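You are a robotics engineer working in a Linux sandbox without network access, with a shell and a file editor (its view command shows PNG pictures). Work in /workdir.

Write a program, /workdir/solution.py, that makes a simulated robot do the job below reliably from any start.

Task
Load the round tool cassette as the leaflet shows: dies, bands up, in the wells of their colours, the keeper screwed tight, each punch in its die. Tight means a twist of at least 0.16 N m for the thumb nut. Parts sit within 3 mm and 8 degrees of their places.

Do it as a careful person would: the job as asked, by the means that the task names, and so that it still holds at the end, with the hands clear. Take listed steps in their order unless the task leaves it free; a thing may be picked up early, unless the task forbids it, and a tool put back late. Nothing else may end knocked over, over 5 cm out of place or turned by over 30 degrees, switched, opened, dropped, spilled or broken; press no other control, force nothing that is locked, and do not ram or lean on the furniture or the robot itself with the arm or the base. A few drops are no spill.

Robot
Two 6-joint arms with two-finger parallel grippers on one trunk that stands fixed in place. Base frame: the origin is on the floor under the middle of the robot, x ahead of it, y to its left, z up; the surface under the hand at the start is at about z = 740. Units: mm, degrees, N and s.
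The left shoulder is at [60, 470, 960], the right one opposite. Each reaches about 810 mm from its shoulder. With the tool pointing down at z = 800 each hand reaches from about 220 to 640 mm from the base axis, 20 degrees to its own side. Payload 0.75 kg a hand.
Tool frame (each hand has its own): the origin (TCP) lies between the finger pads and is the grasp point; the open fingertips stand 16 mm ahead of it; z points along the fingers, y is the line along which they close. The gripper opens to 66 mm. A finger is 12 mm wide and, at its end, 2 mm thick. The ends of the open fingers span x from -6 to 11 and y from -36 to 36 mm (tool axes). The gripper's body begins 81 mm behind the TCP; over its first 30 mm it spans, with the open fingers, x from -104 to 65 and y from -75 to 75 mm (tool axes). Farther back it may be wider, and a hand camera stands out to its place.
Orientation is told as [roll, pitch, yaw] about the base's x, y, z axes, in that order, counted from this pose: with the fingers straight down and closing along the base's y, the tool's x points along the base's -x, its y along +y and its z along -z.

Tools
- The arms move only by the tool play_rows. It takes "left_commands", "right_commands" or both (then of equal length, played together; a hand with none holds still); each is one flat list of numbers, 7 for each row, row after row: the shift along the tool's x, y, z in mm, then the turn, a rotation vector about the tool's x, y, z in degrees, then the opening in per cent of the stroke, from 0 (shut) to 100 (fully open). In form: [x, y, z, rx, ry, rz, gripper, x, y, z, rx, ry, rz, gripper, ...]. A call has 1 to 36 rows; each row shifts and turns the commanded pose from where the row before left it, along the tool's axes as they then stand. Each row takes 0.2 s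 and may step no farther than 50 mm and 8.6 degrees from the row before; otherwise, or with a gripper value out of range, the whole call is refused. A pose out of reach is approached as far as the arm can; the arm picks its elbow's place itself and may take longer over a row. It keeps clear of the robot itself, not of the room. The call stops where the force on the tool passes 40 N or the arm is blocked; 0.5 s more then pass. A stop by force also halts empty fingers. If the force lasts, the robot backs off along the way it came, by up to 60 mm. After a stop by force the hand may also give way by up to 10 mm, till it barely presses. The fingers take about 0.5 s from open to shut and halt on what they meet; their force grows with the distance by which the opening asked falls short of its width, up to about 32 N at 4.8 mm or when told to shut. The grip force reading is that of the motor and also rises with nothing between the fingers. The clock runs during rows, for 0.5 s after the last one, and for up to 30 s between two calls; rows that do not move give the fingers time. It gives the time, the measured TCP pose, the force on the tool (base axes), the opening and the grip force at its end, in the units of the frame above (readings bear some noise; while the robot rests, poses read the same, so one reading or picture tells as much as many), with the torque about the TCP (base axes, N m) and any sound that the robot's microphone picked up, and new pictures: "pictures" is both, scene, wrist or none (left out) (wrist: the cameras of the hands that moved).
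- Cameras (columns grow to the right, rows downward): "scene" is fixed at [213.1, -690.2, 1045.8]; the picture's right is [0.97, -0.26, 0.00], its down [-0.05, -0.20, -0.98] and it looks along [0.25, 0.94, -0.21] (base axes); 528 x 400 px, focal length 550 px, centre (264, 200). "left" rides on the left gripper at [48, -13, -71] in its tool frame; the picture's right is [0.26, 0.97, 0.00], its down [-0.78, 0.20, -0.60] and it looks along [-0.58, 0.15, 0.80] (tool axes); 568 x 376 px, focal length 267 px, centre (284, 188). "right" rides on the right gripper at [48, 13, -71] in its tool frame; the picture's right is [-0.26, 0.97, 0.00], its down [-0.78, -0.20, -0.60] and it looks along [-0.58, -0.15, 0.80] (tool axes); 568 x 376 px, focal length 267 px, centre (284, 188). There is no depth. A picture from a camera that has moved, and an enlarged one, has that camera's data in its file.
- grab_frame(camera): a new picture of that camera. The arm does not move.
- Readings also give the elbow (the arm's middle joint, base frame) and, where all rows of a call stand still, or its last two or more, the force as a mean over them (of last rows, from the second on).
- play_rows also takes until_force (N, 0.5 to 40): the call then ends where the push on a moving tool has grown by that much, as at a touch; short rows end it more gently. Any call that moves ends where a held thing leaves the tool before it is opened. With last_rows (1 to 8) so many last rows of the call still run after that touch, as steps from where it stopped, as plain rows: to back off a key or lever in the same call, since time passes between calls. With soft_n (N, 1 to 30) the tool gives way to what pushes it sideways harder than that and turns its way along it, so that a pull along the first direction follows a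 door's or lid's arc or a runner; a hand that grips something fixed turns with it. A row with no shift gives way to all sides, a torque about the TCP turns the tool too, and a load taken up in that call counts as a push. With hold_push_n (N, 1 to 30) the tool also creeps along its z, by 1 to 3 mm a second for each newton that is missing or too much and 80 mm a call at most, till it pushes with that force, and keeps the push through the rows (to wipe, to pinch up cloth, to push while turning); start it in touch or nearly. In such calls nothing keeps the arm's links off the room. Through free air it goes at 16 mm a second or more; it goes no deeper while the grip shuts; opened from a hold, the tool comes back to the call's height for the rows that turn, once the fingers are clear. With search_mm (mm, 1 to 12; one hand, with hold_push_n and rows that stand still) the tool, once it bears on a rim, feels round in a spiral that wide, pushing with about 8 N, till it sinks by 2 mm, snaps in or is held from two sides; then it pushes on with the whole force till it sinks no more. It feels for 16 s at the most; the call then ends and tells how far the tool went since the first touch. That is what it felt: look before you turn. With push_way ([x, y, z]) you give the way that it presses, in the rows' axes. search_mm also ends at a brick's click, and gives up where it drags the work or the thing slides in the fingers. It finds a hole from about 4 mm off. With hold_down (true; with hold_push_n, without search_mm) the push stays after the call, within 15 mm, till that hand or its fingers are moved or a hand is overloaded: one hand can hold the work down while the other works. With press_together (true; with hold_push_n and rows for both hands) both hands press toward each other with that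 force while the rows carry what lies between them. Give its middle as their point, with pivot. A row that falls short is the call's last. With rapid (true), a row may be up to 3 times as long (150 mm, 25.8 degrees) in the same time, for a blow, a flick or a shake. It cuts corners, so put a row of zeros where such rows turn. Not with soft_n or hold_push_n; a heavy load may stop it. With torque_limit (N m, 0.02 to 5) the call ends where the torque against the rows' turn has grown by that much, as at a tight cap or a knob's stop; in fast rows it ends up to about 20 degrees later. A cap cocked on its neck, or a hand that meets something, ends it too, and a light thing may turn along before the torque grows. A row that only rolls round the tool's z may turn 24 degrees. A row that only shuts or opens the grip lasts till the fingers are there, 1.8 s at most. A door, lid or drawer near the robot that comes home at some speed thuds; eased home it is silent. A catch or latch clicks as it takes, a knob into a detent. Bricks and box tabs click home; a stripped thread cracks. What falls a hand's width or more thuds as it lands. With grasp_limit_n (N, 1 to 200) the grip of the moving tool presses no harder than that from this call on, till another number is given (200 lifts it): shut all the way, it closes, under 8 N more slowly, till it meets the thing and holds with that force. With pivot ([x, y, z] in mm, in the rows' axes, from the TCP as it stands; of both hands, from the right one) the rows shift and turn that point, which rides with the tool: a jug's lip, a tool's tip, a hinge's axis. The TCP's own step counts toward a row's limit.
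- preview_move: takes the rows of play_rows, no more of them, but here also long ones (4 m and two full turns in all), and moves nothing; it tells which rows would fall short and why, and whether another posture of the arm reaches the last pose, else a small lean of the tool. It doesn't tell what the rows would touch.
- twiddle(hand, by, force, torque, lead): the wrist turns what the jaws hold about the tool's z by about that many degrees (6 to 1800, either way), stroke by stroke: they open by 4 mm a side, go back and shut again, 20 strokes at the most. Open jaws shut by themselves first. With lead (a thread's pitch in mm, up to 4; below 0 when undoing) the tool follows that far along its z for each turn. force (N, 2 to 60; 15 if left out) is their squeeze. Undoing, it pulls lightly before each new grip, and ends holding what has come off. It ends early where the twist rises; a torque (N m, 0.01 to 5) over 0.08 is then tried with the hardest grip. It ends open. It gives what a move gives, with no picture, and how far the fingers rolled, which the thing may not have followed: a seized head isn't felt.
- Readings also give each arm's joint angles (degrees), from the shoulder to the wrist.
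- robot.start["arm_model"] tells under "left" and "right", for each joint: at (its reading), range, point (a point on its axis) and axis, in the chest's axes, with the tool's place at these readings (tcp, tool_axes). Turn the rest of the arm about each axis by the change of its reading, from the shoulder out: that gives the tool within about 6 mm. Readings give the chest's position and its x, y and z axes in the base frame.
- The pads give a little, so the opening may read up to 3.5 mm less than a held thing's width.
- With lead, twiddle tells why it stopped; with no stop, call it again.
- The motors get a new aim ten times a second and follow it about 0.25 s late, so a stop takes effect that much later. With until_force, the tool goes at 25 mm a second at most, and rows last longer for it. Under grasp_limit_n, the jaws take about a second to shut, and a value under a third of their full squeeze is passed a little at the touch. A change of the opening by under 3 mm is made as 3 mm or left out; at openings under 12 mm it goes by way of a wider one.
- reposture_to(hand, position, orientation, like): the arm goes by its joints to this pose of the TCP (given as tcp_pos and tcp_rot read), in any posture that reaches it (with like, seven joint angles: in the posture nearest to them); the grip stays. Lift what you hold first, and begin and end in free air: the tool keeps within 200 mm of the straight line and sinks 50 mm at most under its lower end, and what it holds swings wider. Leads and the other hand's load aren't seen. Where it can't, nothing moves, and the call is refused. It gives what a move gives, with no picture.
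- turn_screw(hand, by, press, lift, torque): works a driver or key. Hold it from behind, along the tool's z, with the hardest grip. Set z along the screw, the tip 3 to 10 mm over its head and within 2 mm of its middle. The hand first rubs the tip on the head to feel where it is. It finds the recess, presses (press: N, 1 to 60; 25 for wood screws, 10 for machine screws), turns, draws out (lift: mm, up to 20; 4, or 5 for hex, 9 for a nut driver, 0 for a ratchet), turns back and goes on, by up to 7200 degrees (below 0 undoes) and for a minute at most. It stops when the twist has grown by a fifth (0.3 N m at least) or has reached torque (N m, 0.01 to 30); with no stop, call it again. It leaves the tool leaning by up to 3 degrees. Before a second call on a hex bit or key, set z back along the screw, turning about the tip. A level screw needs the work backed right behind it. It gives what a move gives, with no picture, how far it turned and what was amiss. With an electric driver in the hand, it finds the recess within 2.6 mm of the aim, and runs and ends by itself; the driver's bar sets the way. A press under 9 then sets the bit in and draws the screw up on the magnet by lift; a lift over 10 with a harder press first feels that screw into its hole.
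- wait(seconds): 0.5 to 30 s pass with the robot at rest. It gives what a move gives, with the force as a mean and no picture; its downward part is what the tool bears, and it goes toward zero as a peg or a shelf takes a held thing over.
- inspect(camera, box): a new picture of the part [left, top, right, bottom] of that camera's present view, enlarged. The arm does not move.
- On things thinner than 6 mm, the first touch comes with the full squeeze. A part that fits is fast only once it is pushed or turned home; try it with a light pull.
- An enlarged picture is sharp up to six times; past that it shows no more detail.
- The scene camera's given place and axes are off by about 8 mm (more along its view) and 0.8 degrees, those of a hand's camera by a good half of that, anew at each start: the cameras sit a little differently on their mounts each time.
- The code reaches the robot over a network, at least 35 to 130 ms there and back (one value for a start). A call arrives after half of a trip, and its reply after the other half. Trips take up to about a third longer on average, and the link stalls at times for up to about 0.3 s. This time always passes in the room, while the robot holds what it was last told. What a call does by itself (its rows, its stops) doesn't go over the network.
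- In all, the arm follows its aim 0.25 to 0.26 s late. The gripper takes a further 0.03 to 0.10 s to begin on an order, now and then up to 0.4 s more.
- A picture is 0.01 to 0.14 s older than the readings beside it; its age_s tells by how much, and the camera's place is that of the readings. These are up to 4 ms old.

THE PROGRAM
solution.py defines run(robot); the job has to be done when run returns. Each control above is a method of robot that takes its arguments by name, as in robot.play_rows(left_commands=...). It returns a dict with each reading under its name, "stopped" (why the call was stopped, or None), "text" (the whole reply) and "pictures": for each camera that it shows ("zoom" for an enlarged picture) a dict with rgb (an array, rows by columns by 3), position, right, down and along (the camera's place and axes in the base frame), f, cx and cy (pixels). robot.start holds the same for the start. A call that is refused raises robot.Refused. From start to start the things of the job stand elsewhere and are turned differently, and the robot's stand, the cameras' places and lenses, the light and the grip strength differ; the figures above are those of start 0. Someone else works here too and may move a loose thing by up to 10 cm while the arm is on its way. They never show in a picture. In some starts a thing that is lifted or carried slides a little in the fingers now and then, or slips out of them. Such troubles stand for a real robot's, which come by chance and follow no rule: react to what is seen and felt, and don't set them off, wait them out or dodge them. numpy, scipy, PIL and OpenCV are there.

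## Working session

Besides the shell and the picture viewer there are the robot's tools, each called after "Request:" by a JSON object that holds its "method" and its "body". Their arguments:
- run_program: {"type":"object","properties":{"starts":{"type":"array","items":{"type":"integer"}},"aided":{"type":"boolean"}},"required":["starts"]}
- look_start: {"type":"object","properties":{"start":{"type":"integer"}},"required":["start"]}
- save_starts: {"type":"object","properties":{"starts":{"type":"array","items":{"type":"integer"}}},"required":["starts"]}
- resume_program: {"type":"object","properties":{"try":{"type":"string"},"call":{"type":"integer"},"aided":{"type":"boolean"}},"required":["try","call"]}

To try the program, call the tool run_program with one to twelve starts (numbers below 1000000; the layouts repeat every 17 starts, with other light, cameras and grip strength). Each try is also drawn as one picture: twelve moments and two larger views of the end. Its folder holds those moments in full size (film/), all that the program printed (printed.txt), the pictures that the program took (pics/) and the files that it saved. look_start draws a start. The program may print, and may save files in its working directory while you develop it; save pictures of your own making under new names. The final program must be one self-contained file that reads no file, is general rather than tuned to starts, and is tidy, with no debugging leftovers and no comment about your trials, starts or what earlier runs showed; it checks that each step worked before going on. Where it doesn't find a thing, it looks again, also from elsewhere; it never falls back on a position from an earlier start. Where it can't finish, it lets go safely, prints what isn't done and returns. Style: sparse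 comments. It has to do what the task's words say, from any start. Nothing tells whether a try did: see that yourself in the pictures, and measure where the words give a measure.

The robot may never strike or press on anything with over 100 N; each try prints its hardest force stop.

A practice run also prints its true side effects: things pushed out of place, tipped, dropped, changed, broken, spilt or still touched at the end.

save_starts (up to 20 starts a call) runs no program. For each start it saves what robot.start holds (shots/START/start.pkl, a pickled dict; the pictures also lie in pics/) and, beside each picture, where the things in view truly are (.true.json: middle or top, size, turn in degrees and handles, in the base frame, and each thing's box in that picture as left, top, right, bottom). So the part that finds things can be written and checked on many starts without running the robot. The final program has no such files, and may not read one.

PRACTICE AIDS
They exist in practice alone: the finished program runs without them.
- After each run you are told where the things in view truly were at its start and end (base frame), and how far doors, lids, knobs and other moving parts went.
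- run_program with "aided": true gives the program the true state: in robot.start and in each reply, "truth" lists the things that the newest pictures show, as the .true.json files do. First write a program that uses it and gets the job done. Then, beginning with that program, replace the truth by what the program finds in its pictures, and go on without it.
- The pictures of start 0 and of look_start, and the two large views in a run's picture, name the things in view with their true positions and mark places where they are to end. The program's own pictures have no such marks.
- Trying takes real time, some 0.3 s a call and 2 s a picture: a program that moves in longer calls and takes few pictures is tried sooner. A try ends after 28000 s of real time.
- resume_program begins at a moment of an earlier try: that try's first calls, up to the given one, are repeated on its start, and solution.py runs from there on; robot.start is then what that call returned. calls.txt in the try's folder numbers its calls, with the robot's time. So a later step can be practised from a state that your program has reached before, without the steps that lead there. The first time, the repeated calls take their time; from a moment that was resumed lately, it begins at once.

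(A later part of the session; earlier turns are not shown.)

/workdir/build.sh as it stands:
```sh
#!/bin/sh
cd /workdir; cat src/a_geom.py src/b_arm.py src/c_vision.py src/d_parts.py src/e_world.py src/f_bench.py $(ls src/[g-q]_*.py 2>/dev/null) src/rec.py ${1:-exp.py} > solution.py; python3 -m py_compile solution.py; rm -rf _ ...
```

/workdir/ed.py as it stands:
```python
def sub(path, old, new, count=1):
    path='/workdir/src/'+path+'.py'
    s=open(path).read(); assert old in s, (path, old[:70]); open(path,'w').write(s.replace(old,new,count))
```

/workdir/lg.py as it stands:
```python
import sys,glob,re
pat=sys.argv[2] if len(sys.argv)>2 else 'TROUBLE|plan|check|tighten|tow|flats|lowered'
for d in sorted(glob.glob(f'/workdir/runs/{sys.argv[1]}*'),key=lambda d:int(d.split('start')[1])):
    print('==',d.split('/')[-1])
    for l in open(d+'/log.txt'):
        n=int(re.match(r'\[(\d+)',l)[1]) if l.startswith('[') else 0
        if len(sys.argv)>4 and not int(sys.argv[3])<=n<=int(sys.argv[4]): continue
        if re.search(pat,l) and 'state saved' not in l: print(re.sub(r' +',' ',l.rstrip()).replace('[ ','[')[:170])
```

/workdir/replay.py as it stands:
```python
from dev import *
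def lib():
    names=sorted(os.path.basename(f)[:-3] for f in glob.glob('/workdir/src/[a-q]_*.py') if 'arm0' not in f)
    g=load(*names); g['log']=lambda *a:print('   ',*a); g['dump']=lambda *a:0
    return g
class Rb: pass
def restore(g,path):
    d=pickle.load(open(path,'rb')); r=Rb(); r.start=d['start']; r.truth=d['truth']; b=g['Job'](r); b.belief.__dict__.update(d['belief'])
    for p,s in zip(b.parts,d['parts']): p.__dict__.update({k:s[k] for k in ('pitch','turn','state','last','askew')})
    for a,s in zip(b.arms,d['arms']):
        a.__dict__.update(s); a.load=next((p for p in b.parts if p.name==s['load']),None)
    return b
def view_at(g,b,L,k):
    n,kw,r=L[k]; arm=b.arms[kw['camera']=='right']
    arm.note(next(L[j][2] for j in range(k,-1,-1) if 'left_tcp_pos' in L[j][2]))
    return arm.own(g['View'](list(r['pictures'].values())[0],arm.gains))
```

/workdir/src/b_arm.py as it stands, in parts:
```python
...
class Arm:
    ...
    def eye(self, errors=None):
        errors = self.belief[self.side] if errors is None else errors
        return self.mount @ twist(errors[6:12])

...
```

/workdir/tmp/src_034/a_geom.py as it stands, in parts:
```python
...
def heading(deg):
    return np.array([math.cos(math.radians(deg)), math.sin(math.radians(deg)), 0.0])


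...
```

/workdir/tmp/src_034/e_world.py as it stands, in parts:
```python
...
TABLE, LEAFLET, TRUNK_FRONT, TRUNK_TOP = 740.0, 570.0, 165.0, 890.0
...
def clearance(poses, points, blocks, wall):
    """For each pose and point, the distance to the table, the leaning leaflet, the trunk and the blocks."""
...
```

View /workdir/runs/037_start22/film.png

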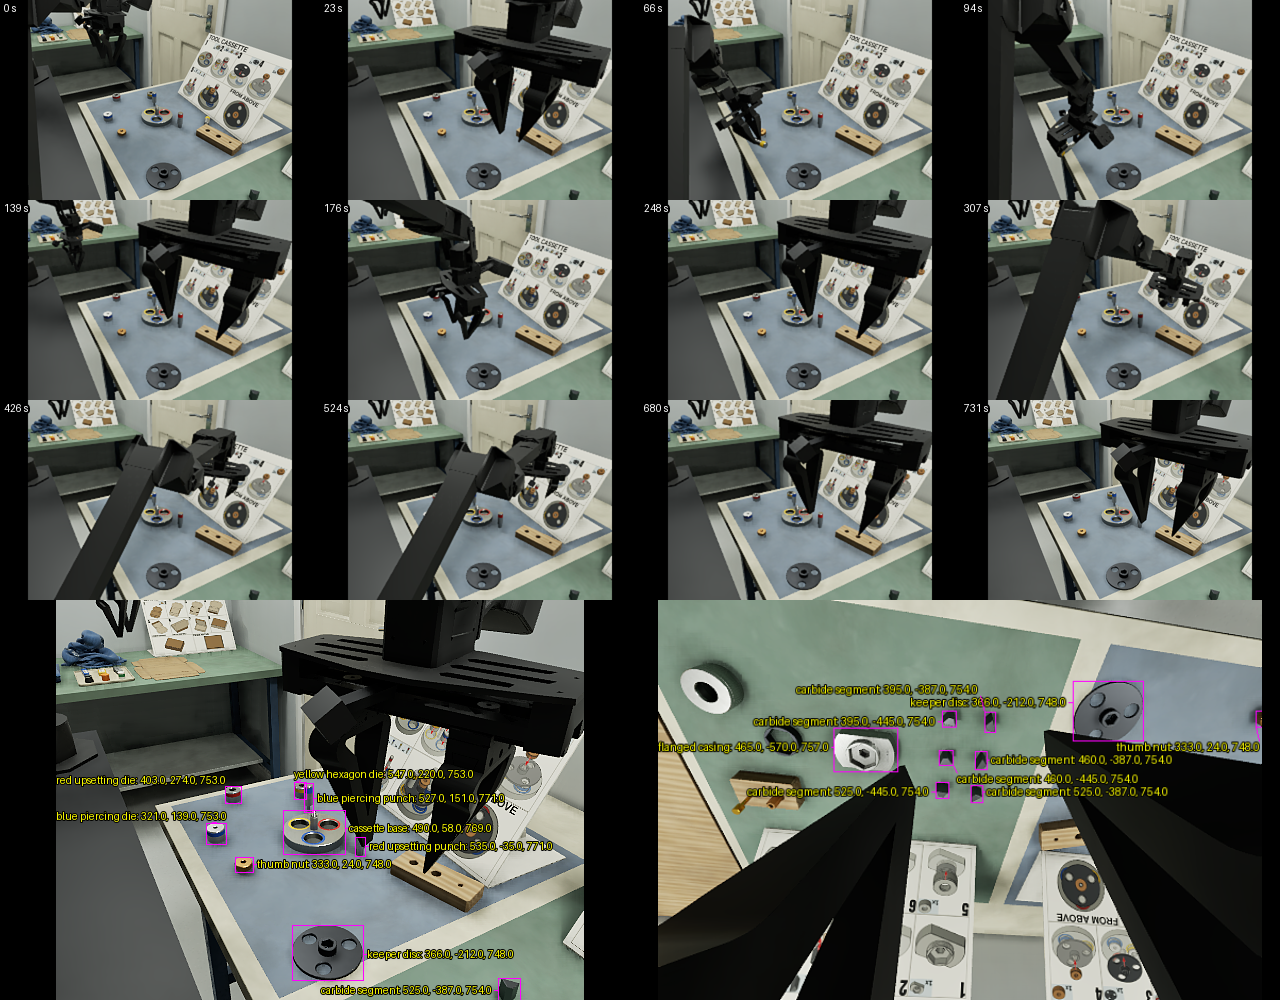

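```bash
cd /workdir && grep -n "def on_mat" -A16 src/c_vision.py; grep -n "class View" -A48 src/c_vision.py | head -80; python3 lg.py 037_start22 'plan|grip|down|held|TROUBLE' 0 100 | cut -c1-200; python3 lg.py 037_start5 'plan|grip|down|held|TROUBLE' | cut -c1-200
```

```text
77:    def on_mat(self, at, radius):
78-        """Whether a bluish or green mat shows round this place, as it does not on the leaflet."""
79-        ring = np.array([(radius + more) * heading(a) for more in (8, 18, 28) for a in range(0, 360, 15)])
80-        uv = self.project(ring + (*at[:2], TABLE))
81-        colours = self.colours(uv)
82-        colours = colours[self.inside(uv) & (colours.mean(1) > 45)]
83-        r, g, b = (colours / (colours.mean(1, keepdims=True) + 10)).T
84-        return np.sum(((0.05 < b - r) & (b - r < 0.3)) | (g - np.maximum(r, b) > 0.04)) > 0.25 * len(r)
85-
86-    def open_to(self, Y):
87-        """Which points (camera frame) lie in the picture with nothing known before them."""
88-        seen = (Y[:, 2] > 5) & self.inside(self.pixel(Y))
89-        for T, solid in self.blockers:
90-            back = inv(T)
91-            seen &= ~solid.hides(back[:3, 3], apply(back, Y))
92-        return seen
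93-
16:class View:
17-    """A picture, with `T`, the best guess of where its camera stood."""
18-
19-    def __init__(self, picture, gains=(1, 1, 1)):
20-        self.rgb = np.asarray(picture['rgb'], np.float32) * np.float32(gains)
21-        self.f, self.c = picture['f'], np.array([picture['cx'], picture['cy']])
22-        axes = np.array([picture['right'], picture['down'], picture['along']], float).T
23-        self.T = pose(Rotation.from_matrix(axes).as_matrix(), picture['position'])
24-        self.size = np.array(self.rgb.shape[1::-1])
25-        self.smooth = cv2.GaussianBlur(self.rgb, (0, 0), 0.8)
26-        self.arm, self.blockers, self.maps = None, [], {}
27-
28-    def pixel(self, Y):
29-        return self.f * Y[..., :2] / np.maximum(Y[..., 2:], 1e-3) + self.c
30-
31-    def project(self, X):
32-        return self.pixel(apply(inv(self.T), X))
33-
34-    def ray(self, uv):
35-        uv = np.asarray(uv, float)
36-        return np.concatenate([(uv - self.c) / self.f, np.ones(uv.shape[:-1] + (1,))], -1) @ self.T[:3, :3].T
37-
38-    def on_level(self, uv, z):
39-        d = self.ray(uv)
40-        return self.T[:3, 3] + d * ((z - self.T[2, 3]) / np.minimum(d[..., 2:], -1e-3))
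41-
42-    def inside(self, uv, margin=2):
43-        return np.all((uv > margin) & (uv < self.size - margin), axis=-1)
44-
45-    def colours(self, uv):
46-        grid = (uv.reshape(-1, uv.shape[-2], 2) - 0.5).astype(np.float32)
47-        found = cv2.remap(self.smooth, grid, None, cv2.INTER_LINEAR, borderMode=cv2.BORDER_REPLICATE)
48-        return found.reshape(uv.shape[:-1] + (3,))
49-
50-    def edge_map(self, scale, angle, tint):
51-        """Where the picture, shrunk by `scale`, has edges that face one of 16 ways; with a margin all round."""
52-        if scale not in self.maps:
53-            small = cv2.resize(self.rgb, None, fx=scale, fy=scale, interpolation=cv2.INTER_AREA)
54-            small = cv2.GaussianBlur(small, (0, 0), 0.9)
55-            level = small.mean(2, keepdims=True) + 40
56-            self.maps[scale] = [cv2.Sobel(small, cv2.CV_32F, i, 1 - i, scale=0.125) / level for i in (1, 0)]
57-        key = (scale, angle if any(tint) else angle % 8, tint)
58-        if key not in self.maps:
59-            (gx, gy), c, s = self.maps[scale], math.cos(angle * np.pi / 8), math.sin(angle * np.pi / 8)
60-            across, lengthwise = c * gx + s * gy, c * gy - s * gx
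61-            if any(tint):
62-                g = across @ np.float32(tint) - 0.8 * np.abs(lengthwise @ np.float32(tint))
63-            else:
64-                g = (np.abs(across) - 0.8 * np.abs(lengthwise)) @ np.full(3, 1 / 3, np.float32)
== 037_start22
[39 42s] plan yellow punch right cost 31.8 lean 35 yaw 46 open 40.0 rest (array([270., -75., 749.]), 90)
[45 54s] at grip [-1.89 0.39 1.42]
[50 60s] held yellow punch 0.75 [-0.33 1.41 0.92 -0.09 -0.26 -0.04] gap 17.0
[52 66s] held yellow punch 0.69 [0. 0.06 -0.15 0.2 0.2 -0.02] gap 17.0
[54 71s] down [-0.5 0.72 2.41 0.32 -0.15 0.08]
[58 75s] plan yellow punch right cost -39.9 lean 0 yaw 31 open 66.0 rest (array([270., -75., 749.]), 90)
[64 86s] at grip [-0.49 0.44 -1.27]
[67 90s] held yellow punch 0.75 [-1.01 0.38 -1.2 0.02 0.75 -1.15] gap 61.4
[69 94s] held yellow punch 0.71 [-0.31 -0.16 -0.04 0.01 0.11 1.67] gap 61.4
[71 97s] down [-0.81 -1.92 -2.05 -0.12 0.36 -0.27]
[76 101s] TROUBLE the yellow punch is not where it was
== 037_start5
[55 52s] plan yellow punch right cost 29.9 lean 35 yaw 46 open 40.0 rest (array([270., -75., 749.]), 90)
[60 62s] at grip [1.08 -1.35 0.12]
[64 66s] held yellow punch 0.68 [0.52 0.03 3.56 0.08 0.78 0.02] gap 17.0
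[66 73s] held yellow punch 0.72 [0.12 -0.05 0.03 -0. 0. -0.05] gap 17.0
[68 77s] down [-1.94 2.21 1.33 0.13 -0.27 0.21]
[72 81s] plan yellow punch right cost -39.9 lean 0 yaw 30 open 66.0 rest (array([270., -75., 749.]), 90)
[78 91s] at grip [-0.34 -0.11 -0.48]
[81 95s] held yellow punch 0.69 [-0.39 0.54 0.4 -0.09 -0.04 0.09] gap 61.1
[83 98s] held yellow punch 0.68 [-0.21 -0.01 -0.06 0.08 0.18 0.05] gap 61.1
[85 102s] down [-0.29 -2.1 -2.07 -0.28 0.38 -0.55]
[89 106s] plan yellow punch right cost -38.3 lean 20 yaw 120 open 66.0 rest (array([270., -75., 749.]), 90)
[95 118s] at grip [-0.21 -0.47 0.24]
[98 121s] held yellow punch 0.76 [-0.39 -2.32 -0.14 0.32 0.99 1.35] gap 61.1
[100 123s] held yellow punch 0.76 [0.02 -0.01 0. -0.03 -0.02 -0.92] gap 61.1
[102 126s] down [-0.76 -1.7 -1.98 0. 0.41 -0.35]
[106 130s] plan yellow punch right cost -38.2 lean 20 yaw 120 open 66.0 rest (array([270., -75., 749.]), 90)
[113 139s] at grip [0.19 -0.73 -0.79]
[116 142s] held yellow punch 0.75 [-0.53 -0.9 -0.12 -0.11 0.37 1.06] gap 61.1
[118 144s] held yellow punch 0.75 [-0.05 0.04 0. 0.02 0.04 -1.68] gap 61.1
[120 148s] down [-0.88 -0.8 -1.65 0.08 0.53 -0.41]
[124 151s] plan yellow punch right cost 23.3 lean -5 yaw 30 open 40.0 rest (array([270., -75., 749.]), 90)
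[129 162s] at grip [-0.36 -0.16 0.87]
[132 164s] held yellow punch 0.68 [0.11 0.35 -0.37 0.13 -0.54 -0.04] gap 17.0
[134 169s] held yellow punch 0.69 [-0.05 -0.06 -0.07 -0.08 0.18 -0.06] gap 17.0
[136 172s] down [0.13 2.53 -0.17 -0.17 -0.24 0.23]
```

```bash
cd /workdir && (timeout 550 python3 t13.py 0 1 2 3 4 5 6 7 8 > tmp/p_old1.txt & timeout 550 python3 t13.py 9 10 11 12 13 14 15 16 > tmp/p_old2.txt; wait); cat tmp/p_old1.txt tmp/p_old2.txt; nproc
python3 - <<'EOF'
from ed import sub
sub('e_world', "TABLE, LEAFLET, TRUNK_FRONT, TRUNK_TOP = 740.0, 570.0, 165.0, 890.0", "TABLE, TABLE_EDGE, LEAFLET, TRUNK_FRONT, TRUNK_TOP = 740.0, 255.0, 570.0, 165.0, 890.0")
sub('g_plan', '''        """Free places on the table that suit both hands, the best first."""
        x, y = np.meshgrid(np.arange(270, 481, 15.0), np.arange(-150, 301, 15.0))
''', '''        """Free places on the table, clear of its edge, that suit both hands, the best first."""
        x, y = np.meshgrid(np.arange(TABLE_EDGE + 60, 481, 15.0), np.arange(-150, 301, 15.0))
''')
sub('g_plan', '''        free = clearance(np.eye(4), points, blocks, 1e4) - part.radius
''', '''        free = np.minimum(clearance(np.eye(4), points, blocks, 1e4), points[:, 0] - TABLE_EDGE + 15) - part.radius
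''')
sub('g_plan', '''        ways = [(spot, 0, 0) for spot in spots] + [(spot, 90, yaw) for spot in spots for yaw in range(-180, 180, 30)]
''', '''        ways = [(spot, 0, 0) for spot in spots]
        ways += [(spot - part.height / 2 * heading(yaw)[:2], 90, yaw) for spot in spots for yaw in range(-180, 180, 30)]
''')
EOF
(timeout 550 python3 t13.py 0 1 2 3 4 5 6 7 8 > tmp/p_new1.txt & timeout 550 python3 t13.py 9 10 11 12 13 14 15 16 > tmp/p_new2.txt; wait); echo; cat tmp/p_new1.txt tmp/p_new2.txt
```

```text
0 rdi:l2.1/-10 ydi:l0.0/0 bdi:l0.3/5 kke:l2.2/15 nnu:r5.4/-15R0 ypu:l1.9/15 rpu:l0.0/0 bpu:r4.7/30 8.4
1 rdi:l0.1/0 ydi:l2.9/15 bdi:l0.0/0 kke:l0.0/0 nnu:r2.5/0R0 ypu:l0.4/5 rpu:r6.1/0R0 bpu:l0.4/10 8.4
2 rdi:l0.2/0 ydi:l0.0/0 bdi:l0.2/0 kke:l0.7/10 nnu:l0.0/0 ypu:l2.4/20 rpu:l1.0/15 bpu:r4.5/30 8.6
3 rdi:l0.3/0 ydi:l0.1/0 bdi:l0.1/0 kke:l1.6/10 nnu:l4.8/-15R0 ypu:l0.4/0 rpu:r6.2/0R0 bpu:r6.1/0R0 7.8
4 rdi:l1.2/15 ydi:l0.0/0 bdi:l0.1/0 kke:l1.1/10 nnu:l0.0/0 ypu:r6.2/5R0 rpu:l1.3/15 bpu:l1.0/-5 9.7
5 rdi:l2.5/15 ydi:l1.9/20 bdi:r2.9/25 kke:r4.1/0R0 TOW[-23.  19.]left nnu:l0.4/0 ypu:r31.2/40R90 rpu:l6.0/35 bpu:l0.6/10 12.3
6 rdi:l2.9/20 ydi:l0.1/0 bdi:l3.1/25 kke:l3.7/20 nnu:l0.9/0 ypu:l0.1/0 rpu:l1.2/15 bpu:r3.3/25 9.1
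7 rdi:l0.1/0 ydi:l0.0/0 bdi:l0.3/0 kke:l1.2/10 nnu:l0.0/0 ypu:l0.7/10 rpu:l0.1/5 bpu:l2.8/20 10.1
8 rdi:l0.2/0 ydi:l0.5/5 bdi:l0.2/0 kke:r0.9/10 nnu:l0.2/0 ypu:r5.0/20 rpu:l0.1/0 bpu:r1.5/20 10.6
9 rdi:l0.3/0 ydi:l2.8/25 bdi:l4.3/20 kke:r0.0/0 nnu:r0.2/0 ypu:l7.0/0R0 rpu:r5.8/30 bpu:l1.1/15 9.3
10 rdi:l0.1/0 ydi:l0.3/5 bdi:l0.4/10 kke:r2.6/0R0 nnu:r2.9/10R0 ypu:l5.7/30 rpu:l1.9/15 bpu:l0.1/5 9.0
11 rdi:l0.1/0 ydi:l0.3/0 bdi:l0.1/0 kke:l4.6/20 nnu:l4.0/10R0 ypu:r11.6/35R0 rpu:r3.1/25 bpu:l0.0/0 10.0
12 rdi:l0.4/5 ydi:l1.3/-5 bdi:l0.0/0 kke:r2.9/0R0 nnu:l0.1/0 ypu:l2.0/10 rpu:l0.4/10 bpu:r7.4/20R0 8.2
13 rdi:l1.4/20 ydi:l4.6/30 bdi:l2.5/15 kke:r4.6/0R0 TOW[-54.  45.]left nnu:l0.5/0 ypu:l3.6/20 rpu:r7.4/20R0 bpu:r6.1/0R0 11.9
14 rdi:l0.1/0 ydi:l2.3/20 bdi:l8.6/35 kke:r2.6/0R0 nnu:r2.5/0R0 ypu:r7.7/20R0 rpu:l2.2/20 bpu:r16.2/-30R0 14.0
15 rdi:l0.3/5 ydi:l2.0/15 bdi:l0.1/0 kke:r0.7/5 nnu:r7.9/20R0 ypu:r4.6/25 rpu:r1.5/20 bpu:r0.9/10 11.8
16 rdi:l0.9/10 ydi:l0.0/0 bdi:l0.0/0 kke:l9.3/30 nnu:l1.8/0 ypu:r6.3/0R0 rpu:r1.7/20 bpu:r6.5/35 11.6
2

0 rdi:l2.1/-10 ydi:l0.0/0 bdi:l0.3/5 kke:l2.2/15 nnu:r5.5/-15R0 ypu:l1.9/15 rpu:l0.0/0 bpu:r4.7/30 10.4
1 rdi:l0.1/0 ydi:l2.9/15 bdi:l0.0/0 kke:l0.0/0 nnu:r2.6/0R0 ypu:l0.4/5 rpu:r6.1/0R0 bpu:l0.4/10 10.8
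2 rdi:l0.2/0 ydi:l0.0/0 bdi:l0.2/0 kke:l0.7/10 nnu:l0.0/0 ypu:l2.4/20 rpu:l1.0/15 bpu:r4.5/30 10.5
3 rdi:l0.3/0 ydi:l0.1/0 bdi:l0.1/0 kke:l1.6/10 nnu:l4.8/-15R0 ypu:l0.4/0 rpu:r6.2/0R0 bpu:r6.1/0R0 9.4
4 rdi:l1.2/15 ydi:l0.0/0 bdi:l0.1/0 kke:l1.1/10 nnu:l0.0/0 ypu:r6.3/5R0 rpu:l1.3/15 bpu:l1.0/-5 10.7
5 rdi:l2.5/15 ydi:l1.9/20 bdi:r2.9/25 kke:r5.9/0R0 TOW[-23.  19.]left nnu:l0.4/0 ypu:r31.3/40R90 rpu:l6.0/35 bpu:l0.6/10 13.7
6 rdi:l2.9/20 ydi:l0.1/0 bdi:l3.1/25 kke:l3.7/20 nnu:l0.9/0 ypu:l0.1/0 rpu:l1.2/15 bpu:r3.3/25 10.3
7 rdi:l0.1/0 ydi:l0.0/0 bdi:l0.3/0 kke:l1.2/10 nnu:l0.0/0 ypu:l0.7/10 rpu:l0.1/5 bpu:l2.8/20 11.5
8 rdi:l0.2/0 ydi:l0.5/5 bdi:l0.2/0 kke:r0.9/10 nnu:l0.2/0 ypu:r5.0/20 rpu:l0.1/0 bpu:r1.5/20 11.4
9 rdi:l0.3/0 ydi:l2.8/25 bdi:l4.3/20 kke:r0.0/0 nnu:r0.2/0 ypu:l7.4/15 rpu:r5.8/30 bpu:l1.1/15 11.9
10 rdi:l0.1/0 ydi:l0.3/5 bdi:l0.4/10 kke:r2.5/0R0 nnu:r3.7/10R0 ypu:l5.7/30 rpu:l1.9/15 bpu:l0.1/5 10.5
11 rdi:l0.1/0 ydi:l0.3/0 bdi:l0.1/0 kke:l4.6/20 nnu:l3.9/10R0 ypu:r13.1/35R0 rpu:r3.1/25 bpu:l0.0/0 11.0
12 rdi:l0.4/5 ydi:l1.3/-5 bdi:l0.0/0 kke:r2.6/0R0 nnu:l0.1/0 ypu:l2.0/10 rpu:l0.4/10 bpu:r7.4/20R0 10.9
13 rdi:l1.4/20 ydi:l4.6/30 bdi:l2.5/15 kke:r4.8/5R0 TOW[-54.  45.]left nnu:l0.5/0 ypu:l3.6/20 rpu:r7.4/20R0 bpu:r6.2/0R0 14.5
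14 rdi:l0.1/0 ydi:l2.3/20 bdi:l8.6/35 kke:r2.5/0R0 nnu:r2.5/0R0 ypu:r7.7/20R0 rpu:l2.2/20 bpu:r16.1/-30R0 15.3
15 rdi:l0.3/5 ydi:l2.0/15 bdi:l0.1/0 kke:r0.7/5 nnu:r16.0/40R0 ypu:r4.6/25 rpu:r1.5/20 bpu:r0.9/10 13.8
16 rdi:l0.9/10 ydi:l0.0/0 bdi:l0.0/0 kke:l9.3/30 nnu:l1.8/0 ypu:r6.3/0R0 rpu:r1.7/20 bpu:r6.5/35 13.2
```

```bash
cd /workdir && ./build.sh
```

```text
(no output)
```

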